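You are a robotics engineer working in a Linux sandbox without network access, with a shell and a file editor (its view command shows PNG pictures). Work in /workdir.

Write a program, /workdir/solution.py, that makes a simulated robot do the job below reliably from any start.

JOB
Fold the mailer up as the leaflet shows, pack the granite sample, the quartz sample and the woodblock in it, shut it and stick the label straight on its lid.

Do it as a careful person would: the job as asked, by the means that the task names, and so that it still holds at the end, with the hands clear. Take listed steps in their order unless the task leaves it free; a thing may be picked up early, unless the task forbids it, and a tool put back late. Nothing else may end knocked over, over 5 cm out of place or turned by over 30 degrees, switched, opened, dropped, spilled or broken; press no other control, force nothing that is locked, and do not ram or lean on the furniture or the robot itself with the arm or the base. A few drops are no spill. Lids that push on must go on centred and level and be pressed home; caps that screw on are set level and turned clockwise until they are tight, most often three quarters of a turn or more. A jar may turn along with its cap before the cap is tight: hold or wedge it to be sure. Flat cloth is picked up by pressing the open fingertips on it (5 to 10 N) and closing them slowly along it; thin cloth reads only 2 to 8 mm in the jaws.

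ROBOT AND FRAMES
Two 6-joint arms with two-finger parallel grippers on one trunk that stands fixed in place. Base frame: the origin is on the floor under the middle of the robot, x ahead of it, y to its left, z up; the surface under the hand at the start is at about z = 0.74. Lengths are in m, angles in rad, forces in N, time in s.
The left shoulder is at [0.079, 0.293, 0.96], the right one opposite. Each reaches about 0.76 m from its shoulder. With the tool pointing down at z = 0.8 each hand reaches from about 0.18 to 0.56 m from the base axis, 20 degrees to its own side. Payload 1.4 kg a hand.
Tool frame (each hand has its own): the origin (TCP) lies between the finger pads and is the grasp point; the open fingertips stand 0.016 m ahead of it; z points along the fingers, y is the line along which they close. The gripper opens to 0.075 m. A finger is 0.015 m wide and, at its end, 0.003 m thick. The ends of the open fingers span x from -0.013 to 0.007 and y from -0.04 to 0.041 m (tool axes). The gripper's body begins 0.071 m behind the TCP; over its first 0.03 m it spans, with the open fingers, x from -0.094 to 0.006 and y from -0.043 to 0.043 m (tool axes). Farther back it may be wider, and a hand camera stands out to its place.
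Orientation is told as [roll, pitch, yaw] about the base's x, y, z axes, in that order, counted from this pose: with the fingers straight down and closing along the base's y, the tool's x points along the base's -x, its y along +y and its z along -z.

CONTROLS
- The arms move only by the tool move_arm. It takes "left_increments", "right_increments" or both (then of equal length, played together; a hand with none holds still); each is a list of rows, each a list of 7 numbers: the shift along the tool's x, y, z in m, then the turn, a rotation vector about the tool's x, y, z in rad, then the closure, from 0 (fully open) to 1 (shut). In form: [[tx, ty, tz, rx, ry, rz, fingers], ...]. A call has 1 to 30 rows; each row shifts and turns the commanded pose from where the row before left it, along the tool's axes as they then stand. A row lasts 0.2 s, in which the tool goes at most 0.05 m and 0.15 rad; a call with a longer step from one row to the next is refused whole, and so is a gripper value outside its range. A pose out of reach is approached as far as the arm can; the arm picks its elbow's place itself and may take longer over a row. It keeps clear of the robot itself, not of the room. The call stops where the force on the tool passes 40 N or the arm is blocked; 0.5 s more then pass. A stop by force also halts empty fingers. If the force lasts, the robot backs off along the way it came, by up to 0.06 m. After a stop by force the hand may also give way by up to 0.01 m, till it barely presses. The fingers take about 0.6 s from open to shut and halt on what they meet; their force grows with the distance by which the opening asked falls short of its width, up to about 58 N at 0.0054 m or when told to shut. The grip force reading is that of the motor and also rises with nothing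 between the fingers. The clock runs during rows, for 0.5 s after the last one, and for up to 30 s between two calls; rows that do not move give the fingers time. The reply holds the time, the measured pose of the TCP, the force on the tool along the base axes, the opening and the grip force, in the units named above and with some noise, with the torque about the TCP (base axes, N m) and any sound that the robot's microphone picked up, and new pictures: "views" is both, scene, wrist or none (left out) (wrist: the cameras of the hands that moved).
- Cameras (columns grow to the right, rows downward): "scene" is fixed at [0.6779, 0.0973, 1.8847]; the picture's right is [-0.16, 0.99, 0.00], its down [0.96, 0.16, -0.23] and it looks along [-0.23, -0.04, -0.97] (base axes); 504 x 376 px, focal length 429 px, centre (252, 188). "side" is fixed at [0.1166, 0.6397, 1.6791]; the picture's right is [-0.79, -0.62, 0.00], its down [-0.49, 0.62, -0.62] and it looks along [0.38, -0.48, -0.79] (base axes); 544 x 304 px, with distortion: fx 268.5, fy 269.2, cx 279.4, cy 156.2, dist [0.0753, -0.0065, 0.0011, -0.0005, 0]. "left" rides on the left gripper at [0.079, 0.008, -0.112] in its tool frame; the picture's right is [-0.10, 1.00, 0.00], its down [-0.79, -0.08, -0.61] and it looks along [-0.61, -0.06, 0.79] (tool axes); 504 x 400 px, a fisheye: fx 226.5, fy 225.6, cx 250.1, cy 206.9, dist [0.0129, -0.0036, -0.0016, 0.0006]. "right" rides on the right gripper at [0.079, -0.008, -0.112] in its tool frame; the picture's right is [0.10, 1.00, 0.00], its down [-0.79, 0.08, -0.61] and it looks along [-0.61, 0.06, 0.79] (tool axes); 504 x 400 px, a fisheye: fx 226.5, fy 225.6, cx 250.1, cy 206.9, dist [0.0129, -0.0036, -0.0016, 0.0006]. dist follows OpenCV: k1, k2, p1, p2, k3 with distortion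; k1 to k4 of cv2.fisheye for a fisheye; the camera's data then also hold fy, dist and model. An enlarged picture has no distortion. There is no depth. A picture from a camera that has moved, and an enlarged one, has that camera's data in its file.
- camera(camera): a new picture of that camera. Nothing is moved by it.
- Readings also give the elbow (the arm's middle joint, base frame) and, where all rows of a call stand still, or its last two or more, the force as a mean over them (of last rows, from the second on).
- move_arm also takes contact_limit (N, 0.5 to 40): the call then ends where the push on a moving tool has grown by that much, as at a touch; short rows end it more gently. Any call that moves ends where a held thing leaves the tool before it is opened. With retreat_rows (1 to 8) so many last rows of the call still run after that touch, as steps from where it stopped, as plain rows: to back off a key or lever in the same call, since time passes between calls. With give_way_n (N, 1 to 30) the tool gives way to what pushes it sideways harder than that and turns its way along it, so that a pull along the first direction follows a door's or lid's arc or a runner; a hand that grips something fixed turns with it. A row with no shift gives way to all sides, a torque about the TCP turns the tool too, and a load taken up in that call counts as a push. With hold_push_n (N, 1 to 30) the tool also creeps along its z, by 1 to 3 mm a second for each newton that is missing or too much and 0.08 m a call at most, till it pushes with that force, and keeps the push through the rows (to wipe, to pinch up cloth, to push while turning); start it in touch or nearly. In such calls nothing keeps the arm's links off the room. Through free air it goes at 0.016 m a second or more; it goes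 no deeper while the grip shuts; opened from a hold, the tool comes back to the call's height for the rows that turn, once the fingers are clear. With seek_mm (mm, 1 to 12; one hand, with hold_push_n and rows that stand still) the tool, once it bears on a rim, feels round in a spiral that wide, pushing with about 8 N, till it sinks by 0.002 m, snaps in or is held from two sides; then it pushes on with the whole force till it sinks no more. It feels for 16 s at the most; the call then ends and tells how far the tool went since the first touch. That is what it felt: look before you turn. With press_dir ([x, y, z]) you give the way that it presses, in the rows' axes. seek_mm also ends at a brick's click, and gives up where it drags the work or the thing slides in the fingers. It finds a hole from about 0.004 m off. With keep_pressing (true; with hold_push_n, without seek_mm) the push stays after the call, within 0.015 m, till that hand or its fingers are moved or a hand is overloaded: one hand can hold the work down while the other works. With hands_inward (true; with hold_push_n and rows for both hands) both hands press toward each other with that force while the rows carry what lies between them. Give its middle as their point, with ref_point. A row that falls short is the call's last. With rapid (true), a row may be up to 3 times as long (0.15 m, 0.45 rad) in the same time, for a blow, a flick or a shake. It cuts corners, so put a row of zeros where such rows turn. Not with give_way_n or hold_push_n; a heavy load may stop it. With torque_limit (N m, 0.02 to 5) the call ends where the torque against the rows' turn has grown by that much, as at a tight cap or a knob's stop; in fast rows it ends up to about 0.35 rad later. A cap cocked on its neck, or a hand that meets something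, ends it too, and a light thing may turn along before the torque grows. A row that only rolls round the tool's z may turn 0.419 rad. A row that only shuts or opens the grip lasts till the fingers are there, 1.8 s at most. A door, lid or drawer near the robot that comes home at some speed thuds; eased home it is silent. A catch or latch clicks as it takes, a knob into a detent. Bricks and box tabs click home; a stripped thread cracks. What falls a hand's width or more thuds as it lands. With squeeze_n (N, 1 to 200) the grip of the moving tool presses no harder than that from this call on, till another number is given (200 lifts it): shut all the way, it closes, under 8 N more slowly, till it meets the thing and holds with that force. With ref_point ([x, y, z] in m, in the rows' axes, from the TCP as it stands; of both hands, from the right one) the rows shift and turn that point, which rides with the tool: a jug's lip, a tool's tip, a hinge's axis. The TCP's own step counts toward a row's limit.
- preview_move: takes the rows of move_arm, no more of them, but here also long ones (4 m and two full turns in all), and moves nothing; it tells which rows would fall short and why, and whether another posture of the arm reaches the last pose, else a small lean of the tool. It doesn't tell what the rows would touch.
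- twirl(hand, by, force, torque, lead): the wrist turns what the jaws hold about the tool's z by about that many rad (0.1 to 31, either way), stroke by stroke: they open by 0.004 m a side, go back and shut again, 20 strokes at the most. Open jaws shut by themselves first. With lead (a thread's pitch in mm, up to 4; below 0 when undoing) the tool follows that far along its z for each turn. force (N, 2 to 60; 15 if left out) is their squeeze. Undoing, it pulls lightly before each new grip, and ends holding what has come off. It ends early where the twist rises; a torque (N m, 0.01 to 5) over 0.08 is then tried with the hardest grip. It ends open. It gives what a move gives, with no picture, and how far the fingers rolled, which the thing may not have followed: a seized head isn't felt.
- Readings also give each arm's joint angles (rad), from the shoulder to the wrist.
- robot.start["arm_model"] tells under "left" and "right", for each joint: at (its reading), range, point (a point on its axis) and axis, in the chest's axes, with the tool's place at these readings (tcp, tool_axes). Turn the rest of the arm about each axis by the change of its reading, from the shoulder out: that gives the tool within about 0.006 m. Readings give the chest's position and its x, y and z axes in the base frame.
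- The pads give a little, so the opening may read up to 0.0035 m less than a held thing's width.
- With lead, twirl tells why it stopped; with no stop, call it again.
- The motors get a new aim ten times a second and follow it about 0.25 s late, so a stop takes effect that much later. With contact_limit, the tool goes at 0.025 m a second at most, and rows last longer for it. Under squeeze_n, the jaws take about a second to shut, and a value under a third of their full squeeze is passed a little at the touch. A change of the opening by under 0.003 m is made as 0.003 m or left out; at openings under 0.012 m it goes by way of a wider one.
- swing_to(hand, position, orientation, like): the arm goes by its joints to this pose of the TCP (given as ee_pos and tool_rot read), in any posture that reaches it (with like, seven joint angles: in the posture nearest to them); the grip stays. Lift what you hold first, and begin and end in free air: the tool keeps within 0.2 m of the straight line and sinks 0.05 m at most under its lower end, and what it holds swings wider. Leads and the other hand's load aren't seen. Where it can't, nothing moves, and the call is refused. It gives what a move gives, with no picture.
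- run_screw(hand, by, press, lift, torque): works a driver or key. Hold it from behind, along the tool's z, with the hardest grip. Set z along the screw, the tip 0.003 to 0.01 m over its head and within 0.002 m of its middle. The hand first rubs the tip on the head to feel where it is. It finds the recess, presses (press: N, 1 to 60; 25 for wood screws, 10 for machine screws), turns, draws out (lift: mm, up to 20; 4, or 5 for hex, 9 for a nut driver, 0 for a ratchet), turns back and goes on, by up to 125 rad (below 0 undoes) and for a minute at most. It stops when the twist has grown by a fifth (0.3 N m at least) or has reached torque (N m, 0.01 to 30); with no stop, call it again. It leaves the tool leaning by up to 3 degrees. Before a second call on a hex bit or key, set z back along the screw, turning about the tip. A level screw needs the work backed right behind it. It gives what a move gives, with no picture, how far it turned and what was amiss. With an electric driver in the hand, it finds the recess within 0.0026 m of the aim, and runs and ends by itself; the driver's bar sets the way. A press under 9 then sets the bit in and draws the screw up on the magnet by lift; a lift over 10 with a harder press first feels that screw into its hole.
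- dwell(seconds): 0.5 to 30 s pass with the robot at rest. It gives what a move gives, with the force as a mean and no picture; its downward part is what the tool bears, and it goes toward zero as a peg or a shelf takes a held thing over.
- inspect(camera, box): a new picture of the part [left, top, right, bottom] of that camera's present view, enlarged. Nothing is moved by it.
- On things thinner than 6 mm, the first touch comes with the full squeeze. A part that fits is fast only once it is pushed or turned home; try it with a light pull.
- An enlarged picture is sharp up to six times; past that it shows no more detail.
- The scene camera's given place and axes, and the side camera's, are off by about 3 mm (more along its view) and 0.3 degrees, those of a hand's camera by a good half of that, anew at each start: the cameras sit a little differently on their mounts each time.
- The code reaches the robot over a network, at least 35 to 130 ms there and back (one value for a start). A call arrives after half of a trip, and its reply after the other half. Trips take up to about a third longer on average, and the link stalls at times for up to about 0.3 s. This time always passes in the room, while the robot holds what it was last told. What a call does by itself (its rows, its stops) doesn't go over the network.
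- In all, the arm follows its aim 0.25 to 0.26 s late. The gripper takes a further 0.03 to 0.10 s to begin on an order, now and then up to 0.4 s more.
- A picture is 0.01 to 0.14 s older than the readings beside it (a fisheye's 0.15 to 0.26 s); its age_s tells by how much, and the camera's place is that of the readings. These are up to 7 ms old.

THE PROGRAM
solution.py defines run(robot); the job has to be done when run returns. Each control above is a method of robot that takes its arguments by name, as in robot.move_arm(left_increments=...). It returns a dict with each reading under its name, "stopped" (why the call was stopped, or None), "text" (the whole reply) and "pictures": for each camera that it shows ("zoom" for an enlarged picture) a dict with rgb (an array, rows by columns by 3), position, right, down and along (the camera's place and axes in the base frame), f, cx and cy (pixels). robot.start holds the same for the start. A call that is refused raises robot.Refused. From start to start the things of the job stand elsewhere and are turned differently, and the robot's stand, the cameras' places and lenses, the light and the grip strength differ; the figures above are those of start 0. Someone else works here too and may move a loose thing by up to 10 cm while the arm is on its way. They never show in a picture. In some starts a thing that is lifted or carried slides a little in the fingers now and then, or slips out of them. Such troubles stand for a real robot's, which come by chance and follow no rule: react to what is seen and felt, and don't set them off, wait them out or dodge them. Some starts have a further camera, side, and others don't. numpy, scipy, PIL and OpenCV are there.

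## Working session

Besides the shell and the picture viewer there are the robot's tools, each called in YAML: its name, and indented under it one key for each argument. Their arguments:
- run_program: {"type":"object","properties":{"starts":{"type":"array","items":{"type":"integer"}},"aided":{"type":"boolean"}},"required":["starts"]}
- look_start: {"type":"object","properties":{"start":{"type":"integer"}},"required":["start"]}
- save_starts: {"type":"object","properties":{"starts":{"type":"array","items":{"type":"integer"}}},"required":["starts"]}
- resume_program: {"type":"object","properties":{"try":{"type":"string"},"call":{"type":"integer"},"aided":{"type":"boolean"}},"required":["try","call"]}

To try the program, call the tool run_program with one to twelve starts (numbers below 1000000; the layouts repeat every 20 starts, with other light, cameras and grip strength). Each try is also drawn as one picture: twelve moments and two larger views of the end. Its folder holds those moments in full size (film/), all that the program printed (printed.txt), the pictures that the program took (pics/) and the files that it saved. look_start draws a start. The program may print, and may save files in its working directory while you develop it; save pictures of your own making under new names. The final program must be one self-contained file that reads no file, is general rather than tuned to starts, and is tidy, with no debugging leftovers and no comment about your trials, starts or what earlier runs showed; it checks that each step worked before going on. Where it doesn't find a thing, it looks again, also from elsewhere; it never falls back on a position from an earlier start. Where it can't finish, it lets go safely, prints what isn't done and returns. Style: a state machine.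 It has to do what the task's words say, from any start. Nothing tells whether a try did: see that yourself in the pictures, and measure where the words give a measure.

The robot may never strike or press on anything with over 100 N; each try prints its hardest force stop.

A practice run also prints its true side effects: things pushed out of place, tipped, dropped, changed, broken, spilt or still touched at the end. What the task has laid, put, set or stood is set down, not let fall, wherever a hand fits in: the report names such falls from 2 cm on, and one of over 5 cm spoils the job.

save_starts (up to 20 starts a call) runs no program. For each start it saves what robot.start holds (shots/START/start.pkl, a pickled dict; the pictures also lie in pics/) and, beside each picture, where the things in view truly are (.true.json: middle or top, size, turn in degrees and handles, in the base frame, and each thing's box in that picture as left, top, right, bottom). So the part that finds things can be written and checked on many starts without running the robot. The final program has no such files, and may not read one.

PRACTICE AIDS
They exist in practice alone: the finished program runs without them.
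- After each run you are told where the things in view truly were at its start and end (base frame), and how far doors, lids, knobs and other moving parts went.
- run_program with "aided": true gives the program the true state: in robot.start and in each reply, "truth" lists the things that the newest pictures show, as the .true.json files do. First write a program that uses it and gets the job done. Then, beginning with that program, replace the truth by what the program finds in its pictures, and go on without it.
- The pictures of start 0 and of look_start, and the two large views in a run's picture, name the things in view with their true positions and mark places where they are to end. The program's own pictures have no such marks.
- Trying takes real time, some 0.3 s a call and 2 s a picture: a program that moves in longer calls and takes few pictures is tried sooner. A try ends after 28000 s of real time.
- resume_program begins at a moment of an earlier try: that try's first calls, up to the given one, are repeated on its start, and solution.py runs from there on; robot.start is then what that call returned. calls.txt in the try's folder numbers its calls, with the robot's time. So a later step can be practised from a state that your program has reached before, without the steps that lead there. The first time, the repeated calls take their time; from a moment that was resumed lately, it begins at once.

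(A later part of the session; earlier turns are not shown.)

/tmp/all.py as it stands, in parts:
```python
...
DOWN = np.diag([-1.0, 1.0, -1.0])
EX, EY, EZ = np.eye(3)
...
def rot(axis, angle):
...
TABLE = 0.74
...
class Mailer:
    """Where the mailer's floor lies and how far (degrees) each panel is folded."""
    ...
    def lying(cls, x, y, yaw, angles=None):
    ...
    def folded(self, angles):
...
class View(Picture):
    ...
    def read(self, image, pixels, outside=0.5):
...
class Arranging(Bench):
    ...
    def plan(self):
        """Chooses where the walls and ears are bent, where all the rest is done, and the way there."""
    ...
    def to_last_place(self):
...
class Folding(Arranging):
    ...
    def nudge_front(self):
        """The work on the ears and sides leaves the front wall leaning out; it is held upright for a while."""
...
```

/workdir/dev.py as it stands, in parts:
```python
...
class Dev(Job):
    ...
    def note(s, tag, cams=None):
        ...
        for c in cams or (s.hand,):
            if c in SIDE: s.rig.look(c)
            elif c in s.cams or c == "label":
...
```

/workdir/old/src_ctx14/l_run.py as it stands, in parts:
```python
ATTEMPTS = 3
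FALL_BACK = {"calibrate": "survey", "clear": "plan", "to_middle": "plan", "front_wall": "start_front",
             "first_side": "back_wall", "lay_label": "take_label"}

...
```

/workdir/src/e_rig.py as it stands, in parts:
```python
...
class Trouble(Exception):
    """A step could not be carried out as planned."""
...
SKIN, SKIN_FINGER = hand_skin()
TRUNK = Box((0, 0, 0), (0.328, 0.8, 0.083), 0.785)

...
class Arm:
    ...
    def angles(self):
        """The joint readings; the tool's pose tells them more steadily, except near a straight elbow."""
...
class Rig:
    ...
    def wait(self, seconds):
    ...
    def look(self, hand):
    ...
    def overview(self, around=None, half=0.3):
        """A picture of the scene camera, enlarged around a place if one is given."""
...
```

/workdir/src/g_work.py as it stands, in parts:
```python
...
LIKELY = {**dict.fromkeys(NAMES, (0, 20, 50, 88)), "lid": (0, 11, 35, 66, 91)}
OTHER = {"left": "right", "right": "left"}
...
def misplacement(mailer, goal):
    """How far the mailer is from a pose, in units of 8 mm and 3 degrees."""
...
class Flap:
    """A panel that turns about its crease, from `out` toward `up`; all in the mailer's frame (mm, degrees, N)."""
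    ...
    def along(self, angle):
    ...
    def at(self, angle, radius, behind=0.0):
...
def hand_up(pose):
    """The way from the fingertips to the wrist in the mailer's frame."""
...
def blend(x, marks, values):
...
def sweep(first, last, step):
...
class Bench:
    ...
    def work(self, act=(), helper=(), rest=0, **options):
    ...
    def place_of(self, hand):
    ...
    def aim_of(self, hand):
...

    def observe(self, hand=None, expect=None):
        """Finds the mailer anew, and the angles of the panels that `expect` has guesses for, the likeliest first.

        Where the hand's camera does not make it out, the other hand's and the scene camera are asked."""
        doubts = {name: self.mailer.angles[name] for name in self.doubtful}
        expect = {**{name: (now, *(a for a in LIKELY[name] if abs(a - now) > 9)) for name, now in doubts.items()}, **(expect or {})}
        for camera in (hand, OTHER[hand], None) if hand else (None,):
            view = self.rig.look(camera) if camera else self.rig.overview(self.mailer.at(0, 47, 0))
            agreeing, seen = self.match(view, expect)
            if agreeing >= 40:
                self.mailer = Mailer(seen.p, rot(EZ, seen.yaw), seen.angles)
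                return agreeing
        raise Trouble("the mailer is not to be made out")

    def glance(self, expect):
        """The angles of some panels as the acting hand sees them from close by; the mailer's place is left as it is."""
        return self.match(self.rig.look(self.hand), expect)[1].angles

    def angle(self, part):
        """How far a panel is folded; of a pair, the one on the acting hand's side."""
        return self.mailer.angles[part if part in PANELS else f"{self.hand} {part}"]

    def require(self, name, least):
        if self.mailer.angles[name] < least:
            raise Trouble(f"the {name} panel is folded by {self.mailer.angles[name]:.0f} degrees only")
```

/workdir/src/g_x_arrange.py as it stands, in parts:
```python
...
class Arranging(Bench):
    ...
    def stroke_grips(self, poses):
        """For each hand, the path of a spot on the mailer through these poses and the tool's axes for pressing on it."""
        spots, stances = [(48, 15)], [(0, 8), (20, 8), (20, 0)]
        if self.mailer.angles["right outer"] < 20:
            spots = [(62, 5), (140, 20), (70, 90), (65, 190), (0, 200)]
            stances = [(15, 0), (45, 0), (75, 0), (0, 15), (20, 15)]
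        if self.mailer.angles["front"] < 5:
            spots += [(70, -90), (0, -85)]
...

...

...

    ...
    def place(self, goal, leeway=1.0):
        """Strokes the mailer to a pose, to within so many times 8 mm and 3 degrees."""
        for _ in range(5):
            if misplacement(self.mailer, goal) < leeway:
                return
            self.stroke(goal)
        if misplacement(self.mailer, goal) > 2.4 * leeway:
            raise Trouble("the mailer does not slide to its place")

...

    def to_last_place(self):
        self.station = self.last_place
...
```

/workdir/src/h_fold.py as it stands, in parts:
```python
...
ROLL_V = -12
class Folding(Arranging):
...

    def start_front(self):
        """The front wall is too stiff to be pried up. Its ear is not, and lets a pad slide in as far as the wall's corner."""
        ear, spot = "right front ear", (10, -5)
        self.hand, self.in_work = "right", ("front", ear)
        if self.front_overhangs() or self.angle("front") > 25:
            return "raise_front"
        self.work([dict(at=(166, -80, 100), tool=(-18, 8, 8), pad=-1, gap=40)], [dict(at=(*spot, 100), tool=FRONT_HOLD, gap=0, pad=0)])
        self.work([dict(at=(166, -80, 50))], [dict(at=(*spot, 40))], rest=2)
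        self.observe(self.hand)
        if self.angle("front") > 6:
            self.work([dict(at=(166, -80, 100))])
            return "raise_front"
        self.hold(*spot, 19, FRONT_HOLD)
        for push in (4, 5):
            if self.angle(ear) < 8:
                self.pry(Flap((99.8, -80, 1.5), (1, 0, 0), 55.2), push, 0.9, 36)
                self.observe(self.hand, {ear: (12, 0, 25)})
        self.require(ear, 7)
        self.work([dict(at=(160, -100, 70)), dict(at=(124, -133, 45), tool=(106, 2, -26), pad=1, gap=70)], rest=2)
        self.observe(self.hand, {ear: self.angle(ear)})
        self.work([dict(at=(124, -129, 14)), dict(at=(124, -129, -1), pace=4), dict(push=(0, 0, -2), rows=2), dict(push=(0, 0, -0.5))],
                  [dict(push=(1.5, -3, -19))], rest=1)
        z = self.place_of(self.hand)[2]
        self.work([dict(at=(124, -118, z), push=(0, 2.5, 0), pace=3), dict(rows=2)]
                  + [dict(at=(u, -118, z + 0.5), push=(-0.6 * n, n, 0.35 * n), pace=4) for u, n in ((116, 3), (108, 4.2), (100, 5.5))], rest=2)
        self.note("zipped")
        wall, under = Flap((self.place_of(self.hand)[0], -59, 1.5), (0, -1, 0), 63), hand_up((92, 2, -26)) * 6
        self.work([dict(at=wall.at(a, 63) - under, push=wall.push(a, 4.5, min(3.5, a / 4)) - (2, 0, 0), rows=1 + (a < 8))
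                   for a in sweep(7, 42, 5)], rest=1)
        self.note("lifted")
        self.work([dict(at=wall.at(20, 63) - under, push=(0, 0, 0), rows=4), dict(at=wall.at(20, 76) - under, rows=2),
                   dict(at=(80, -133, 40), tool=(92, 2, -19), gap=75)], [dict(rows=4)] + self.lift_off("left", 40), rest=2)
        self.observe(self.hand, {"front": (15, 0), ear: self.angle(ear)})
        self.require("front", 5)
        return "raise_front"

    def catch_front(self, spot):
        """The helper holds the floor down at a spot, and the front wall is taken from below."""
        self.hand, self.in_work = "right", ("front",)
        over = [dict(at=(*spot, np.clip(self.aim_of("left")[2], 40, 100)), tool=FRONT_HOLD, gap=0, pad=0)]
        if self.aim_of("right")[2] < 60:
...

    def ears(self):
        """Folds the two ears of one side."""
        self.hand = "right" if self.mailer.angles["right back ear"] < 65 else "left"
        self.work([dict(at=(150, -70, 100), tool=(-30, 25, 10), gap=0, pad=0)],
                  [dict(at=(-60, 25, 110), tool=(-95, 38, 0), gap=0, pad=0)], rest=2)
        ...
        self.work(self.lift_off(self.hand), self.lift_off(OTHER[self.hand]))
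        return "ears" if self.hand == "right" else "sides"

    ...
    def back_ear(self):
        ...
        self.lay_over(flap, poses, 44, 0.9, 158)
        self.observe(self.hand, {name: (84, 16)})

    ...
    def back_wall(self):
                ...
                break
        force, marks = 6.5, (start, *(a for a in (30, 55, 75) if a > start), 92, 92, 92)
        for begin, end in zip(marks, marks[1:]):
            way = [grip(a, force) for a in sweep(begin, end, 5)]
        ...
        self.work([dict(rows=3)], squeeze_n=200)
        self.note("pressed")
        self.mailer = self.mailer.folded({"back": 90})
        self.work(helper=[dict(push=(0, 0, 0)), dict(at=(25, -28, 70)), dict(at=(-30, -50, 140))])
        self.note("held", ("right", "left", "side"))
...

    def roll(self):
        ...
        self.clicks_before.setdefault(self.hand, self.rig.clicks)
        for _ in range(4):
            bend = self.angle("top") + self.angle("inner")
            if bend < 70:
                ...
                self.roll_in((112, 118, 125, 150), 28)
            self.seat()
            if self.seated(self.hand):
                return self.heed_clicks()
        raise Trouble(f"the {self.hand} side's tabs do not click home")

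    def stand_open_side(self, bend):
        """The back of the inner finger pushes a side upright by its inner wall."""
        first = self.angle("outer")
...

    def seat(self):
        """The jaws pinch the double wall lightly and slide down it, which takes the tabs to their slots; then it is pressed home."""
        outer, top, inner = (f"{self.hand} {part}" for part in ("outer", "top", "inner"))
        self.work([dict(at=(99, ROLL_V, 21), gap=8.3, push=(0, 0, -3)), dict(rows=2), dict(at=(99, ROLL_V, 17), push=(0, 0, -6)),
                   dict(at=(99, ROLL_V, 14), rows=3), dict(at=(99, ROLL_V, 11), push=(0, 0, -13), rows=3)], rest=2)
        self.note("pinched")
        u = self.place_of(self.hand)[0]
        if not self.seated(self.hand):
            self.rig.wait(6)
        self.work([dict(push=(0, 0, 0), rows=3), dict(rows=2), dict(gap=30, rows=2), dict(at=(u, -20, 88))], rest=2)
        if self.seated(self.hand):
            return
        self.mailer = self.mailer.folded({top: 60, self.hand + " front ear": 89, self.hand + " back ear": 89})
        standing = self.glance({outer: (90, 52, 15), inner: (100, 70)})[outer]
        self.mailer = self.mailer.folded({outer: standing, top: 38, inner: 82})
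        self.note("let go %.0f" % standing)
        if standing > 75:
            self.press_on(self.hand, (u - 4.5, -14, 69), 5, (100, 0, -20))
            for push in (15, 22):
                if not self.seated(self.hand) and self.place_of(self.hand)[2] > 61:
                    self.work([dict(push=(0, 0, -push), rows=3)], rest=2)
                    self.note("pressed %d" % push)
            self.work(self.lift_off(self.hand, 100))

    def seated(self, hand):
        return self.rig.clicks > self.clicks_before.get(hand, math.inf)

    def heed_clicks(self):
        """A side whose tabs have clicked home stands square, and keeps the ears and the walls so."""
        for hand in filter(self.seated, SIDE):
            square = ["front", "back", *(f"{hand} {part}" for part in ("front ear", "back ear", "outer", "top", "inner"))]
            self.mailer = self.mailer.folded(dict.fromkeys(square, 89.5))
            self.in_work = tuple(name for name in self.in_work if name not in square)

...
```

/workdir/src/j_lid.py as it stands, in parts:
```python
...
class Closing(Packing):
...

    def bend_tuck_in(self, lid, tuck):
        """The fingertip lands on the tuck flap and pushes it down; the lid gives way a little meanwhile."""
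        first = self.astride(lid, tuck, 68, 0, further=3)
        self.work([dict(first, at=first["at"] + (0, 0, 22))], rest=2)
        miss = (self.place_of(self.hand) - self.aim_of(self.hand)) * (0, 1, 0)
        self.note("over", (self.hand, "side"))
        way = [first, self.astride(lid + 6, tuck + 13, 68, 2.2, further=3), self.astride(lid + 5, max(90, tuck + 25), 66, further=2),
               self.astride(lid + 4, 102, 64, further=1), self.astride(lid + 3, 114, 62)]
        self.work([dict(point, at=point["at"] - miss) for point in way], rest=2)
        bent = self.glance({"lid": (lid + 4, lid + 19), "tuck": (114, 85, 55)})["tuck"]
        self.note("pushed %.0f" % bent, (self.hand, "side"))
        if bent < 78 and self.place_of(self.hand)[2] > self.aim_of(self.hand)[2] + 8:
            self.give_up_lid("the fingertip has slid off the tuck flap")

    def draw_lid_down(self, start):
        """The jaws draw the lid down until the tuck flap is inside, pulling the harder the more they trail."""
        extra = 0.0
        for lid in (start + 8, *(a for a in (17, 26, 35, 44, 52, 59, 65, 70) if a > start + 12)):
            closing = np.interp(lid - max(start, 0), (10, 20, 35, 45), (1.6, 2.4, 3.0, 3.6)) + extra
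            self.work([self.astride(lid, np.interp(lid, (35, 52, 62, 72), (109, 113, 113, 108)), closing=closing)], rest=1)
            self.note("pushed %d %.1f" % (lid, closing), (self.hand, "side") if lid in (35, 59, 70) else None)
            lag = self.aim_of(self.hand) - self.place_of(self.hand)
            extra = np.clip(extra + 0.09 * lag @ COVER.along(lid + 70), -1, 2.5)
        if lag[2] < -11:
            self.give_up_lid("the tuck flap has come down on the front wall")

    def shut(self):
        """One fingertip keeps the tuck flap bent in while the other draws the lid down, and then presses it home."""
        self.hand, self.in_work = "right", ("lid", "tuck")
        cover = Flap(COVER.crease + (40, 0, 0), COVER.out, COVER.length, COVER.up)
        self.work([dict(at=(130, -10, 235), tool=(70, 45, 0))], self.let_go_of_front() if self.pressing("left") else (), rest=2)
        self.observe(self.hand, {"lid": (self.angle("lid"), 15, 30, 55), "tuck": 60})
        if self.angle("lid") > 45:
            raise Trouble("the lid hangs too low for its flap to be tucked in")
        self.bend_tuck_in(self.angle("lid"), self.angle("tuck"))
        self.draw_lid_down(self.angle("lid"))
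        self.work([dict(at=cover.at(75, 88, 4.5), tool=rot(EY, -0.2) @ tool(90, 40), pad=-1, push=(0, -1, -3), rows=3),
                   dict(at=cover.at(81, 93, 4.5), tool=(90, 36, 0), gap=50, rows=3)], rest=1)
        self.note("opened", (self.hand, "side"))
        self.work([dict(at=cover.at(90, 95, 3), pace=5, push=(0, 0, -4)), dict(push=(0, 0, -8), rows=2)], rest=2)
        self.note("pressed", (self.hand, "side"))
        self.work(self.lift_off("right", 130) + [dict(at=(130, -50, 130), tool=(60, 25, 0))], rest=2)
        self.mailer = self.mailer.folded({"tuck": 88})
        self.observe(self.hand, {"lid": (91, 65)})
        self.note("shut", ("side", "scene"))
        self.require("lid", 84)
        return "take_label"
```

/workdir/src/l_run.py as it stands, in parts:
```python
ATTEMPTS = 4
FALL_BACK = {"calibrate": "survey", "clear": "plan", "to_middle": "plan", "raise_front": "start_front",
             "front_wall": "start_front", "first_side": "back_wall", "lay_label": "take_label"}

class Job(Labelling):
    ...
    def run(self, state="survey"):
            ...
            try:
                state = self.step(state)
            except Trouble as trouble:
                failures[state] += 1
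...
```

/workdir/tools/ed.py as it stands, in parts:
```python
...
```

```bash
cd /workdir && cp -r src old/src_ctx16 && cat > /tmp/e1.py <<'EOF'
exec(open('/workdir/tools/ed.py').read())
# A
between('h_fold.py','    def start_front(self):','    def ears(self):','''    def start_front(self):
        """The front wall is too stiff to be pried up. Its ear is not, and lets a pad slide in as far as the wall's corner."""
        ear, spot, pose = "right front ear", (10, -5), (106, 2, -26)
        self.hand, self.in_work = "right", ("front", ear)
        if self.front_overhangs() or self.angle("front") > 25:
            return "front_wall"
        self.work([dict(at=(166, -80, 100), tool=(-18, 8, 8), pad=-1, gap=40)], [dict(at=(*spot, 100), tool=FRONT_HOLD, gap=0, pad=0)])
        self.work([dict(at=(166, -80, 50))], [dict(at=(*spot, 40))], rest=2)
        self.observe(self.hand)
        if self.angle("front") > 6:
            self.work([dict(at=(166, -80, 100))])
            return "front_wall"
        self.hold(*spot, 19, FRONT_HOLD)
        for push, enough in ((4, 16 if self.attempt else 8), (5, 8)):
            if self.angle(ear) < enough:
                self.pry(Flap((99.8, -80, 1.5), (1, 0, 0), 55.2), push, 0.9, 36 + 4 * self.attempt)
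                self.observe(self.hand, {ear: (12, 0, 25)})
        self.require(ear, 7)
        self.work([dict(at=(160, -100, 70)), dict(at=(124, -133, 45), tool=pose, pad=1, gap=70)], rest=2)
        self.observe(self.hand, {ear: self.angle(ear)})
        self.work([dict(at=(124, -129, 14), tool=pose), dict(at=(124, -129, -1), pace=4), dict(push=(0, 0, -2), rows=2),
                   dict(push=(0, 0, -0.5))], [dict(push=(1.5, -3, -19))], rest=1)
        z = self.place_of(self.hand)[2] - 1.5 * min(self.attempt, 2)
        self.work([dict(at=(124, -118, z), tool=pose, push=(0, 2.5, 0), pace=3), dict(rows=2)]
                  + [dict(at=(u, -118, z + 0.5), push=(-0.6 * n, n, 0.35 * n), pace=4) for u, n in ((116, 3), (108, 4.2), (100, 5.5))], rest=2)
        self.note("zipped")
        wall, under = Flap((self.place_of(self.hand)[0], -59, 1.5), (0, -1, 0), 63), hand_up((92, 2, -26)) * 6
        self.work([dict(at=wall.at(a, 63) - under, push=wall.push(a, 4.5, min(3.5, a / 4)) - (2, 0, 0), rows=1 + (a < 8))
                   for a in sweep(7, 42, 5)], rest=1)
        self.note("lifted")
        self.work([dict(at=wall.at(20, 63) - under, push=(0, 0, 0), rows=4), dict(at=wall.at(20, 76) - under, rows=2),
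                   dict(at=(80, -133, 40), tool=FRONT_POSES[0], gap=75)], [dict(rows=4)] + self.lift_off("left", 40), rest=2)
        self.observe(self.hand, {"front": (15, 0), ear: self.angle(ear)})
        self.require("front", 5)
        return "front_wall"

    def catch_front(self):
        """The helper holds the floor down out of the wall's way, and the front wall is taken from below."""
        spot = 37, 30
        over = [dict(at=(*spot, np.clip(self.aim_of("left")[2], 40, 100)), tool=FRONT_HOLD, gap=0, pad=0)]
        if self.aim_of("right")[2] < 60:
            self.work(helper=over)
        else:
            self.work([dict(at=(80, -133, 100), tool=FRONT_POSES[0], pad=1, gap=75)], over)
            self.work([dict(at=(80, -133, 40 + self.angle("front") / 2))], [dict(at=(*spot, 40))], rest=2)
            self.observe(self.hand)
        self.hold(*spot, 19, FRONT_HOLD)
        self.work(helper=[dict(push=(0, -3, -19), rows=2)])
        depth = 15 if self.front_overhangs() else min(15, FRONT_WALL.at(self.angle("front"), 63)[2] - 3)
        self.catch(FRONT_WALL, self.angle("front"), FRONT_POSES, depth, 3.5, 4.1, gap=75)

    def front_wall(self):
        """The front wall is bent well over and held there, so that it stands by itself.

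        Its ear jams against the side panel on the way and lifts the floor; so the floor is held lightly then,
        and the wall is pushed harder until the ear gives."""
        def finger(a, force, radius=49):
            return dict(at=wall.at(a, radius, 1.5), push=wall.push(a, 0, force), tool=blend(a, (30, 90), FRONT_POSES),
                        gap=np.interp(a, (60, 90), (75, 26)))

        def braced(force, weight=10):
            return [dict(push=(0, -0.7 * force, -weight), rows=2)]

        self.hand, self.in_work = "right", ("front",)
        wall, aim, force = FRONT_WALL, 96, 4.5
        self.catch_front()
        self.work([finger(a, force) for a in sweep(60, aim, 9)], rest=2)
        for _ in range(12):
            _, v, z = self.place_of(self.hand) - wall.crease
            reached = math.degrees(math.atan2(z, -v))
            if reached > 122:
                break
            aim, force = reached + 10, np.clip(force + 0.15 * (aim - reached), 4.5, 10)
            self.work([dict(finger(aim, force), rows=2)], braced(force), rest=2)
            self.note("forced %.1f" % force)
        self.work([finger(a, 7.5, 52) for a in sweep(132, 148, 6)], braced(2, 15), rest=2)
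        self.rig.wait(15)
        self.note("folded")
        self.let_back(wall, 52, 148)
        self.observe(self.hand, {"front": (88, 55, 15), "right front ear": (-8, 10)})
        self.work(helper=self.lift_off("left"))
        self.require("front", 72)
        return "ears"

''')
sub('l_run.py','''"to_middle": "plan", "raise_front": "start_front",
             "front_wall": "start_front", "first_side"''','''"to_middle": "plan", "front_wall": "start_front",
             "first_side"''')
sub('l_run.py','''            try:
                state = self.step(state)''','''            self.attempt = failures[state]
            try:
                state = self.step(state)''')
sub('g_work.py','''        self.hand = "right"
''','''        self.hand, self.attempt = "right", 0
''')
# B
sub('e_rig.py','(0.328, 0.8, 0.083), 0.785)','(0.328, 0.8, 0.128), TABLE)')
# E
between('g_work.py','    def observe(self','    def glance(','''    def observe(self, hand=None, expect=None):
        """Finds the mailer anew, and the angles of the panels that `expect` has guesses for, the likeliest first.

        A place other than the known one has to be seen twice; the other hand's and the scene camera are asked if need be."""
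        doubts = {name: self.mailer.angles[name] for name in self.doubtful}
        expect = {**{name: (now, *(a for a in LIKELY[name] if abs(a - now) > 9)) for name, now in doubts.items()}, **(expect or {})}
        fits = []
        for camera in (hand, hand, OTHER[hand], None) if hand else (None,):
            if len(fits) == 1:
                self.rig.wait(0.5)
            view = self.rig.look(camera) if camera else self.rig.overview(self.mailer.at(0, 47, 0))
            agreeing, seen = self.match(view, expect)
            witnesses = [self.mailer] * (agreeing >= 40) + [other for _, other in fits] * (agreeing >= 120)
            if any(misplacement(seen, other) < 0.8 for other in witnesses):
                break
            fits.append((agreeing, seen))
        else:
            agreeing, seen = max(fits, key=merit_of)
        if agreeing < 40:
            raise Trouble("the mailer is not to be made out")
        self.mailer = Mailer(seen.p, rot(EZ, seen.yaw), seen.angles)
        return agreeing

''')
sub('h_fold.py','{name: (84, 16)}','{name: (84, 45, 16)}')
sub('h_fold.py','''                break
        force, marks = 6.5''','''                break
        self.require_grip(self.hand, "the back wall's ear")
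        force, marks = 6.5''')
sub('h_fold.py','''        self.note("pressed")
        self.mailer = self.mailer.folded({"back": 90})''','''        self.note("pressed")
        self.require_grip(self.hand, "the back wall's ear")
        self.mailer = self.mailer.folded({"back": 90})''')
# D
sub('h_fold.py','''        for _ in range(4):
            bend = self.angle("top")''','''        for tries in range(5):
            bend = self.angle("top")''')
sub('h_fold.py','''            self.seat()
            if self.seated(self.hand):
                return''','''            self.seat()
            if not self.seated(self.hand):
                self.size_up_side()
                if self.angle("outer") > 75 and tries > 1:
                    self.press_side()
            if self.seated(self.hand):
                return''')
between('h_fold.py','    def seat(self):','    def seated(','''    def seat(self):
        """The jaws pinch the double wall and slide down it, which takes the tabs to their slots and pushes them in."""
        for squeeze in (13, 16, 11, 14):
            self.work([dict(at=(99, ROLL_V, 24), gap=13, push=(0, 0, 0), rows=2), dict(rows=1)])
            self.work([dict(gap=0, rows=6)], rest=1, squeeze_n=squeeze)
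            self.note("pinched %d" % squeeze)
            push = min(2 * self.arms[self.hand].squeeze + 2, 28)
            self.work([dict(at=(99, ROLL_V, self.place_of(self.hand)[2] - 2), push=(0, 0, -push), rows=8)], rest=4)
            self.note("slid down %d" % push)
            u, _, z = self.place_of(self.hand)
            self.work([dict(at=(99, ROLL_V, z), push=(0, 0, 0), rows=4), dict(rows=2), dict(gap=13, rows=3)])
            if self.seated(self.hand):
                break
        self.work([dict(gap=30, rows=2), dict(at=(u, -20, 88))], rest=2, squeeze_n=200)

    def size_up_side(self):
        """Sees how far a side that has not clicked home has sprung open."""
        outer, top, inner = (f"{self.hand} {part}" for part in ("outer", "top", "inner"))
        self.mailer = self.mailer.folded({top: 60, self.hand + " front ear": 89, self.hand + " back ear": 89})
        standing = self.glance({outer: (90, 52, 15), inner: (100, 70)})[outer]
        self.mailer = self.mailer.folded({outer: standing, top: 38, inner: 82})
        self.note("let go %.0f" % standing)

    def press_side(self):
        """The shut fingertips press a standing side home from above."""
        self.press_on(self.hand, (self.aim_of(self.hand)[0] - 4.5, -14, 69), 5, (100, 0, -20))
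        for push in (15, 22):
            if not self.seated(self.hand) and self.place_of(self.hand)[2] > 61:
                self.work([dict(push=(0, 0, -push), rows=3)], rest=2)
                self.note("pressed %d" % push)
        self.work(self.lift_off(self.hand, 100))

''')
# F
between('j_lid.py','    def bend_tuck_in(','    def shut(','''    def bend_tuck_in(self, lid, tuck):
        """The fingertip lands on the tuck flap and pushes it down; the lid gives way a little meanwhile."""
        for further in (-3, -11):
            first, bending = self.astride(lid, tuck, 68, 0, further=further), 2.6 * 47 / (45 + further)
            above = dict(first, at=first["at"] + (0, 0, 22))
            self.work([above], rest=2)
            miss = (self.place_of(self.hand) - self.aim_of(self.hand)) * (0, 1, 0)
            self.note("over", (self.hand, "side"))
            way = [first, dict(first, push=(0, 0, -2)), self.astride(lid + 6, tuck + 13, 68, 0.85 * bending, further=further)]
            way += [self.astride(lid + shut, bent, gap, bending, further=further)
                    for shut, bent, gap in ((5, max(90, tuck + 25), 66), (4, 102, 64), (3, 114, 62))]
            self.work([dict(point, at=point["at"] - miss) for point in way], rest=2)
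            bent = self.glance({"lid": (lid + 4, lid + 19), "tuck": (114, 85, 55)})["tuck"]
            self.note("pushed %.0f" % bent, (self.hand, "side"))
            if bent > 78 and self.place_of(self.hand)[2] > self.aim_of(self.hand)[2] - 8:
                return
            u, v, z = self.place_of(self.hand)
            self.work([dict(at=(u, v, z), push=(0, 0, 0), rows=2), dict(at=(u, above["at"][1] - 24, z), gap=75, pace=12),
                       dict(at=above["at"] - (0, 24, 0), pace=12)])
        self.give_up_lid("the fingertip has slid off the tuck flap")

    def draw_lid_down(self, start):
        """The jaws draw the lid down until the tuck flap is inside, pulling the harder the more they trail.

        They narrow while the flap's edge passes the front wall, and more so if it has come down on it."""
        marks = start + 8, *(a for a in (17, 26, 35, 44, 52, 59, 65, 70) if a > start + 12)
        for narrowest in (41, 37, 33):
            extra = 0.0
            for lid in marks:
                closing = np.interp(lid - max(start, 0), (10, 20, 35, 45), (1.6, 2.4, 3.0, 3.6)) + extra
                tuck, gap, bending = blend(lid, (35, 44, 52, 62, 72), (
                    (109, 45, 2.7), (111, narrowest, 2.2), (113, narrowest, 1.8), (113, narrowest, 1.8), (108, 46, 1.8)))
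                self.work([self.astride(lid, tuck, gap, bending, closing, -3 * (lid < 55))], rest=1, squeeze_n=8)
                self.note("pushed %d %.1f" % (lid, closing), (self.hand, "side") if lid in (35, 59, 70) else None)
                lag = self.aim_of(self.hand) - self.place_of(self.hand)
                extra = np.clip(extra + 0.09 * lag @ COVER.along(lid + 70), -1, 2.5)
            if lag[2] > -9:
                return
            self.work([self.astride(a, 113, narrowest, 1, 1) for a in (58, 46)], rest=2)
            marks = 46, 52, 59, 65, 70
        self.give_up_lid("the tuck flap has come down on the front wall")

''')
sub('j_lid.py','''        self.note("pressed", (self.hand, "side"))
        self.work(self.lift_off("right", 130) + [dict(at=(130, -50, 130), tool=(60, 25, 0))], rest=2)
        self.mailer = self.mailer.folded({"tuck": 88})
        self.observe(self.hand, {"lid": (91, 65)})''','''        self.note("pressed", (self.hand, "side"))
        if abs(self.place_of(self.hand)[2] - 68) > 7:
            self.give_up_lid("the lid does not go home")
        self.work(self.lift_off("right", 130) + [dict(at=(130, -50, 130), tool=(60, 25, 0))], rest=2, squeeze_n=200)
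        self.mailer = self.mailer.folded({"tuck": 88})
        self.observe(self.hand, {"lid": (91, 65, 45, 25)})''')
# G
sub('g_x_arrange.py','''        spots, stances = [(48, 15)], [(0, 8), (20, 8), (20, 0)]
        if self.mailer.angles["right outer"] < 20:
            spots = [(62, 5), (140, 20), (70, 90), (65, 190), (0, 200)]
            stances = [(15, 0), (45, 0), (75, 0), (0, 15), (20, 15)]
''','''        spots, stances = [(48, 15), (55, 90), (65, 160), (65, 200), (0, 200)], [(0, 8), (20, 8), (20, 0), (45, 0), (20, 15)]
        if self.mailer.angles["right outer"] < 20:
            spots = [(62, 5), (140, 20), (70, 90), (65, 190), (0, 200)]
            stances = [(15, 0), (45, 0), (75, 0), (0, 15), (20, 15)]
''')
EOF
python3 /tmp/e1.py && grep -n "class Box" -A14 src/*.py | head -30; grep -n "TABLE =" src/*.py; grep -h "stroke\|blocked" runs/062_start89/log.txt runs/062_start96/log.txt | cut -c1-150
```

```text
src/d_u_things.py:15:class Box:
src/d_u_things.py-16-    """An upright box."""
src/d_u_things.py-17-
src/d_u_things.py-18-    def __init__(self, pose, size, foot=TABLE):
src/d_u_things.py-19-        self.half, self.R = np.array(size) / 2, rot(EZ, pose[2])
src/d_u_things.py-20-        self.middle = np.array([pose[0], pose[1], foot + self.half[2]])
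src/d_u_things.py-21-
src/d_u_things.py-22-    @property
src/d_u_things.py-23-    def corners(self):
src/d_u_things.py-24-        return self.middle + (np.array(list(itertools.product((-1, 1), repeat=3))) * self.half) @ self.R.T
src/d_u_things.py-25-
src/d_u_things.py-26-    def distance(self, points):
src/d_u_things.py-27-        beyond = np.abs((points - self.middle) @ self.R) - self.half
src/d_u_things.py-28-        return np.linalg.norm(np.maximum(beyond, 0), axis=-1) + np.minimum(beyond.max(-1), 0)
src/d_u_things.py-29-
src/c_model.py:3:TABLE = 0.74
  stroke (0.453 0.098 -47) -> (0.386 0.123 -69) miss [6.8 8.3] 3.2
   TEXT #59 stopped in row 19 (right hand): the arm was blocked (hand on something outside); the commanded pose is now the measured one
  stroke (0.393 0.131 -65) -> (0.395 0.120 -90) miss [-1.5  4.1] 3.7
  stroke (0.394 0.124 -86) -> (0.395 0.120 -90) miss [ 0.4 -0.4] 0.1
   TEXT #234 stopped in row 17 (right hand): the arm was blocked (hand on something outside); the commanded pose is now the measured one
  stroke (0.409 0.115 -84) -> (0.395 0.050 -90) miss [1.1 2.9] 5.9
   TEXT #244 stopped in row 3 (right hand): the arm was blocked (hand on something outside); the commanded pose is now the measured one
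  stroke (0.396 0.053 -84) -> (0.395 0.050 -90) miss [0.2 4.1] 5.3
   TEXT #254 stopped in row 3 (right hand): the arm was blocked (hand on something outside); the commanded pose is now the measured one
  stroke (0.395 0.054 -85) -> (0.395 0.050 -90) miss [1.1 4.1] 5.3
   TEXT #264 stopped in row 3 (right hand): the arm was blocked (hand on something outside); the commanded pose is now the measured one
  stroke (0.396 0.054 -85) -> (0.395 0.050 -90) miss [1.5 4.3] 5.5
   TEXT #274 stopped in row 3 (right hand): the arm was blocked (hand on something outside); the commanded pose is now the measured one
  stroke (0.396 0.054 -85) -> (0.395 0.050 -90) miss [2.3 4.9] 5.7
  stroke (0.354 0.002 29) -> (0.385 0.014 -1) miss [-0.2  8.5] -2.7
  stroke (0.384 0.023 -4) -> (0.416 0.040 -31) miss [ 1.2 11.6] 2.5
  stroke (0.417 0.051 -28) -> (0.393 0.097 -60) miss [-1.   5.8] 1.1
  stroke (0.392 0.103 -59) -> (0.382 0.160 -90) miss [-9.5 -3.8] 6.7
  stroke (0.373 0.156 -83) -> (0.382 0.160 -90) miss [-2.2  0.6] 1.5
   TEXT #276 stopped in row 19 (right hand): the arm was blocked (hand on something outside); the commanded pose is now the measured one
  stroke (0.404 0.165 -83) -> (0.395 0.080 -90) miss [0.2 3. ] 7.9
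   TEXT #286 stopped in row 3 (right hand): the arm was blocked (hand on something outside); the commanded pose is now the measured one
  stroke (0.395 0.083 -82) -> (0.395 0.080 -90) miss [0.9 3.9] 7.8
   TEXT #295 stopped in row 11 (right hand): the arm was blocked (hand on something outside); the commanded pose is now the measured one
  stroke (0.396 0.084 -82) -> (0.395 0.080 -90) miss [2.  4.6] 7.9
   TEXT #304 stopped in row 11 (right hand): the arm was blocked (hand on something outside); the commanded pose is now the measured one
  stroke (0.397 0.085 -82) -> (0.395 0.080 -90) miss [1.9 5.3] 8.1
   TEXT #313 stopped in row 11 (right hand): the arm was blocked (hand on something outside); the commanded pose is now the measured one
  stroke (0.397 0.085 -82) -> (0.395 0.080 -90) miss [2.2 4.9] 8.1
  stroke (0.337 0.070 -100) -> (0.395 0.080 -90) miss [-2.2 19.6] -13.8
  stroke (0.393 0.100 -104) -> (0.395 0.080 -90) miss [ -0.  -14.5] -3.9
  stroke (0.395 0.065 -94) -> (0.395 0.080 -90) miss [-0.5 -1.8] -3.6
  stroke (0.394 0.078 -94) -> (0.395 0.080 -90) miss [ 1.5 -2.4] -3.4
  stroke (0.397 0.078 -93) -> (0.395 0.080 -90) miss [-2.5 -1.2] -3.0
```

```bash
cd /workdir && sed -i 's/            if c in SIDE: s.rig.look(c)/            if c in SIDE: s.tap.camera(camera=c)/' dev.py && python3 tools/build.py && (time timeout 280 python3 tools/dry.py 9 stop=take_label times=1 > /tmp/d9.txt 2>&1 & timeout 280 python3 tools/dry.py 10 stop=take_label times=1 > /tmp/d10.txt 2>&1; wait; cat /tmp/d9.txt /tmp/d10.txt | cut -c1-220)
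```

```text
-- 9
   nudge_front:1691 l n=13 hh=-9@4 hh'=-7@4
plan 1, clear 0, to_middle 24, start_front 33, front_wall 40, ears 46, ears 46, sides 33, sides 31, to_last_place 11, nudge_front 22, back_wall 29, first_side 107, second_side 113, pack 28, pack 25, pack 12, pack 24, pac
-- 10
   stroke:1427<stroke:2411 l n=11 hh=1@8 hh'=2@8
   slide:1366<stroke:1430 l n=7 hh=4@0 hh'=3@0
   slide:1375<stroke:1430 l n=16 hh'=7@0
   nudge_front:1691 l n=13 hh=-2@4 hh'=0@4
plan 1, clear 14, clear 12, clear 0, to_middle 67, start_front 0, front_wall 44, ears 46, ears 46, sides 33, sides 31, to_last_place 11, nudge_front 22, back_wall 29, first_side 107, second_side 113, pack 28, pack 25, pa
real	0m14.140s
user	0m13.525s
sys	0m0.164s
```

```bash
cd /workdir && cat > /tmp/g.py <<'EOF'
import sys
sys.argv=['x']
src=open('/workdir/tools/dry.py').read().split("if __name__==")[0]
exec(src)
old=Dry.stroke_grips
def sg(s,poses):
    g=old(s,poses)
    print('grips',{h:(np.round((p[0]-poses[0].p)@poses[0].R*1000).astype(int)[:2].tolist(), np.round(np.degrees(Rotation.from_matrix(R@DOWN).as_euler('xyz'))).tolist()) for h,(p,R) in g.items()})
    return g
Dry.stroke_grips=sg
TOUCH=True
for i,(x,y,a) in [(9,(0.409,0.115,-84)),(9,(0.396,0.053,-84)),(16,(0.404,0.165,-83)),(16,(0.395,0.083,-82)),(10,(0.36,0.13,-98)),(6,(0.37,0.12,-98)),(1,(0.382,0.09,-98))]:
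    job=setup(i);job.plan();print('--',i,x,y,a,job.last_place.p)
    ang={'front':80,'left front ear':85,'right front ear':85,'left back ear':85,'right back ear':85,'left outer':42,'right outer':42,'left top':28,'right top':28}
    job.mailer=Mailer.lying(x,y,math.radians(a),{**job.mailer.angles,**ang})
    job.to_last_place();job.nudge_front()
EOF
timeout 500 python3 /tmp/g.py 2>&1 | cut -c1-220
```

```text
-- 9 0.409 0.115 -84 [0.4 0.1 0.7]
grips {'left': ([65, 200], [-0.0, -38.0, -45.0]), 'right': ([-48, 15], [15.0, -36.0, 20.0])}
   stroke:1427<stroke:2411 r n=25 hh=-39@22 hh'=-36@22
   slide:1366<stroke:1430 r n=8 hh=-32@0 hh'=-33@0
   slide:1375<stroke:1430 r n=16 hh=1@0 hh'=-12@14 r:rfe=-3@14
   slide:1381<stroke:1430 r n=8 hh=-29@6 hh'=-27@6 r:rfe=-3@2
   nudge_front:1691 l n=13 hh=-33@4 hh'=-31@2
   nudge_front:1694 l n=11 l:fron=-5@8
   nudge_front:1697 l n=11 l:fron=-4@0
-- 9 0.396 0.053 -84 [0.4 0.1 0.7]
grips {'left': ([65, 200], [-0.0, -38.0, -45.0]), 'right': ([48, 15], [0.0, -20.0, 20.0])}
   stroke:1427<stroke:2411 r n=23 hh=-12@20 hh'=-9@20
   slide:1366<stroke:1430 r n=8 hh=-7@0 hh'=-7@0
   slide:1375<stroke:1430 r n=10 hh=-8@8 hh'=-16@8
   slide:1381<stroke:1430 r n=8 hh=-29@2 hh'=-26@4
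   nudge_front:1691 l n=13 hh=-23@4 hh'=-24@4
   nudge_front:1694 l n=11 l:fron=-5@8
   nudge_front:1697 l n=11 l:fron=-4@0
-- 16 0.404 0.165 -83 [0.4 0.1 0.7]
grips {'left': ([65, 200], [-8.0, -38.0, 0.0]), 'right': ([-48, 15], [15.0, -38.0, 20.0])}
   stroke:1427<stroke:2411 r n=27 hh=-57@24 hh'=-56@24
   slide:1366<stroke:1430 r n=8 hh=-50@0 hh'=-45@0
   slide:1375<stroke:1430 r n=17 hh=-4@0 hh'=-18@16 l:ro=-6@16 l:rt=-11@16 l:ri=-11@16 r:rfe=-7@16
   slide:1381<stroke:1430 r n=8 hh=-41@6 hh'=-39@6 l:ro=-7@2 l:rt=-11@2 l:ri=-11@2 r:rfe=-7@0
   nudge_front:1691 l n=13 hh=-52@2 hh'=-53@2
   nudge_front:1694 l n=11 l:fron=-5@8
   nudge_front:1697 l n=11 l:fron=-4@0
-- 16 0.395 0.083 -82 [0.4 0.1 0.7]
grips {'left': ([0, 200], [-8.0, -35.0, 0.0]), 'right': ([48, 15], [8.0, -23.0, 20.0])}
   nudge_front:1691 l n=12 hh=-1@4 hh'=0@4
   nudge_front:1694 l n=11 l:fron=-5@8
   nudge_front:1697 l n=11 l:fron=-4@0
-- 10 0.36 0.13 -98 [0.4 0.1 0.7]
grips {'left': ([0, 200], [0.0, -35.0, -20.0]), 'right': ([48, 15], [8.0, -23.0, 20.0])}
   stroke:1427<stroke:2411 r n=22 hh=-3@20 hh'=-0@20
   slide:1366<stroke:1430 r n=8 hh=0@0 hh'=1@0
   slide:1375<stroke:1430 r n=13 hh=8@0 hh'=7@0 r:ri=-16@12 r:rbe=-11@12
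   slide:1381<stroke:1430 r n=8 r:rbe=-11@2 r:ri=-16@2
   nudge_front:1691 l n=13 hh=1@4 hh'=2@6
   nudge_front:1694 l n=11 l:fron=-5@8
   nudge_front:1697 l n=11 l:fron=-4@0
-- 6 0.37 0.12 -98 [0.4 0.1 0.7]
grips {'left': ([0, 200], [0.0, -37.0, -20.0]), 'right': ([48, 15], [0.0, -23.0, 20.0])}
   stroke:1427<stroke:2411 r n=22 hh=-22@20 hh'=-20@20
   slide:1366<stroke:1430 r n=8 hh=-19@0 hh'=-17@0
   slide:1375<stroke:1430 r n=15 hh=-6@0 hh'=-7@0 r:rbe=-7@12 r:ro=-5@14 r:ri=-11@14 r:rt=-1@14
   slide:1381<stroke:1430 r n=8 r:rbe=-5@0 r:ro=-5@0 r:rt=-1@2 r:ri=-11@2
   nudge_front:1691 l n=13 hh=-2@4 hh'=-2@4
   nudge_front:1694 l n=11 l:fron=-5@8
   nudge_front:1697 l n=11 l:fron=-4@0
-- 1 0.382 0.09 -98 [0.4 0.1 0.7]
grips {'left': ([0, 200], [0.0, -37.0, -20.0]), 'right': ([48, 15], [8.0, -21.0, 20.0])}
   stroke:1427<stroke:2411 r n=22 hh=-5@20 hh'=-2@20
   slide:1366<stroke:1430 r n=8 hh=-3@0 hh'=-1@0
   slide:1375<stroke:1430 r n=12 hh=1@0 hh'=1@0 r:ri=-13@10 r:rbe=-2@10
   slide:1381<stroke:1430 r n=8 r:rbe=-2@2 r:ri=-13@0
   nudge_front:1691 l n=13 hh=-0@4 hh'=0@4
   nudge_front:1694 l n=11 l:fron=-5@8
   nudge_front:1697 l n=11 l:fron=-4@0
```

```bash
cd /workdir && cat > /tmp/e2.py <<'EOF'
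exec(open('/workdir/tools/ed.py').read())
sub('g_x_arrange.py','[(48, 15), (55, 90), (65, 160), (65, 200), (0, 200)], [(0, 8), (20, 8), (20, 0), (45, 0), (20, 15)]','[(48, 15)], [(0, 8), (20, 8), (20, 0)]')
sub('g_x_arrange.py','''        for _ in range(5):
            if misplacement(self.mailer, goal) < leeway:
                return
            self.stroke(goal)
''','''        for strokes in range(5):
            if misplacement(self.mailer, goal) < leeway * (1 if strokes < 2 else 1.6):
                return
            self.stroke(goal)
''')
sub('g_x_arrange.py','''    def to_last_place(self):''','''    def straighten(self):
        """The work on the front wall may have shifted the blank; it only turns well while its sides lie flat."""
        self.observe("right")
        self.place(self.station, 1.2)
        return "sides"

    def to_last_place(self):''')
sub('h_fold.py','''"ears" if self.hand == "right" else "sides"''','''"ears" if self.hand == "right" else "straighten"''')
EOF
python3 /tmp/e2.py && python3 tools/build.py && cat > /tmp/g2.py <<'EOF'
exec(open('/tmp/g.py').read().split("for i,(x,y,a)")[0])
for i,(dx,dy,da) in [(9,(0.014,-0.005,6)),(16,(0.022,0.005,7)),(10,(0.01,0,5)),(6,(0.01,0,-5)),(1,(0.015,0,5)),(2,(0.015,0,5)),(3,(0.015,0,5))]:
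    job=setup(i);job.plan();m=job.station=job.middle_place;print('--',i,m.p*1000)
    ang={'front':80,'left front ear':85,'right front ear':85,'left back ear':85,'right back ear':85}
    job.mailer=Mailer.lying(m.p[0]+dx,m.p[1]+dy,m.yaw+math.radians(da),{**job.mailer.angles,**ang})
    job.hand='left';job.work([dict(at=(110,85,110),tool=(0,27,8),gap=30,pad=0)],[dict(at=(-60,25,110),tool=(-95,38,0),gap=8,pad=0)])
    print('  go');job.straighten();print('  sides');job.hand='right'
    job.work([dict(at=(245, 0, 140), tool=(-18,8,8), pad=-1, gap=70)], [dict(at=(-50, 8, 140), tool=(-35, 20, -8), gap=0, pad=0)])
EOF
timeout 500 python3 /tmp/g2.py 2>&1 | cut -c1-220
```

```text
-- 9 [395. 120. 740.]
  go
grips {'left': ([-62, 5], [0.0, -6.0, -45.0]), 'right': ([140, 20], [15.0, -21.0, 20.0])}
  sides
-- 16 [382. 160. 740.]
  go
grips {'left': ([-62, 5], [0.0, -5.0, -45.0]), 'right': ([140, 20], [15.0, -25.0, 20.0])}
  sides
-- 10 [364.1 160.  740. ]
  go
grips {'left': ([-140, 20], [-15.0, -5.0, 0.0]), 'right': ([140, 20], [15.0, -18.0, 0.0])}
  sides
-- 6 [370. 120. 740.]
  go
grips {'left': ([-140, 20], [-15.0, -7.0, 0.0]), 'right': ([65, 190], [15.0, -37.0, 20.0])}
  sides
-- 1 [382.  90. 740.]
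  go
grips {'left': ([-140, 20], [-15.0, -7.0, 0.0]), 'right': ([140, 20], [15.0, -15.0, 0.0])}
  sides
-- 2 [395.  50. 740.]
  go
grips {'left': ([0, 200], [0.0, -38.0, -15.0]), 'right': ([140, 20], [15.0, -16.0, 0.0])}
  sides
-- 3 [395.  50. 740.]
  go
grips {'left': ([0, 200], [0.0, -38.0, -15.0]), 'right': ([140, 20], [15.0, -16.0, 0.0])}
  sides
```

```bash
cd /workdir && python3 - <<'EOF'
exec(open('/workdir/tools/ed.py').read())
sub('g_x_arrange.py','''        self.observe("right")
        self.place(self.station, 1.2)''','''        self.place(self.station, 1.3)''')
EOF
python3 tools/build.py && timeout 200 python3 tools/dry.py 2 stop=take_label touch=1 2>&1 | grep -i "seat\|bend_tuck\|draw_lid\|front_wall\|catch_front\|TROUBLE\|Error\|press_side" | cut -c1-200 | head -40
```

```text
   catch:1508<catch_front:1574 r n=20 r:fron=-3@14
   seat:1814<roll:1768 l n=3 l:lfe=-3@2
   seat:1815<roll:1768 l n=7 l:lfe=-8@6
   seat:1818<roll:1768 l n=12 l:lfe=-8@4
   seat:1821<roll:1768 l n=9 l:lfe=-8@0
   seat:1814<roll:1768 l n=3 l:lfe=-3@0
   seat:1815<roll:1768 l n=7 l:lfe=-8@6
   seat:1818<roll:1768 l n=12 l:lfe=-8@4
   seat:1821<roll:1768 l n=9 l:lfe=-8@0
   seat:1814<roll:1768 l n=3 l:lfe=-3@0
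   seat:1815<roll:1768 l n=7 l:lfe=-8@6
   seat:1818<roll:1768 l n=12 l:lfe=-8@4
   seat:1821<roll:1768 l n=9 l:lfe=-8@0
   seat:1814<roll:1768 l n=3 l:lfe=-3@0
   seat:1815<roll:1768 l n=7 l:lfe=-8@6
   seat:1818<roll:1768 l n=12 l:lfe=-8@4
   seat:1821<roll:1768 l n=9 l:lfe=-8@0
   seat:1824<roll:1768 l n=7 l:lfe=1@0 l:lo=3@0
   seat:1814<roll:1768 l n=3 l:lo=2@0 l:li=-9@0
   seat:1815<roll:1768 l n=7 l:lfe=-3@6 l:li=-9@6
   seat:1818<roll:1768 l n=12 l:lfe=-3@0 l:li=-10@2
   seat:1821<roll:1768 l n=9 l:lfe=-3@0 l:li=-10@0
   seat:1814<roll:1768 l n=3 l:li=-9@0
   seat:1815<roll:1768 l n=7 l:lfe=-3@6 l:li=-9@6
   seat:1818<roll:1768 l n=12 l:lfe=-3@0 l:li=-10@2
   seat:1821<roll:1768 l n=9 l:lfe=-3@0 l:li=-10@0
   seat:1814<roll:1768 l n=3 l:li=-9@0
   seat:1815<roll:1768 l n=7 l:lfe=-3@6 l:li=-9@6
   seat:1818<roll:1768 l n=12 l:lfe=-3@0 l:li=-10@2
   seat:1821<roll:1768 l n=9 l:lfe=-3@0 l:li=-10@0
   seat:1814<roll:1768 l n=3 l:li=-9@0
   seat:1815<roll:1768 l n=7 l:lfe=-3@6 l:li=-9@6
   seat:1818<roll:1768 l n=12 l:lfe=-3@0 l:li=-10@2
   seat:1821<roll:1768 l n=9 l:lfe=-3@0 l:li=-10@0
   seat:1824<roll:1768 l n=7 l:lo=2@0 l:li=-10@0
   seat:1814<roll:1768 r n=3 r:rfe=-3@2
   seat:1815<roll:1768 r n=7 r:rfe=-7@6
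   seat:1818<roll:1768 r n=12 r:rfe=-7@0
   seat:1821<roll:1768 r n=9 r:rfe=-7@0
   seat:1814<roll:1768 r n=3 r:rfe=-3@0
```

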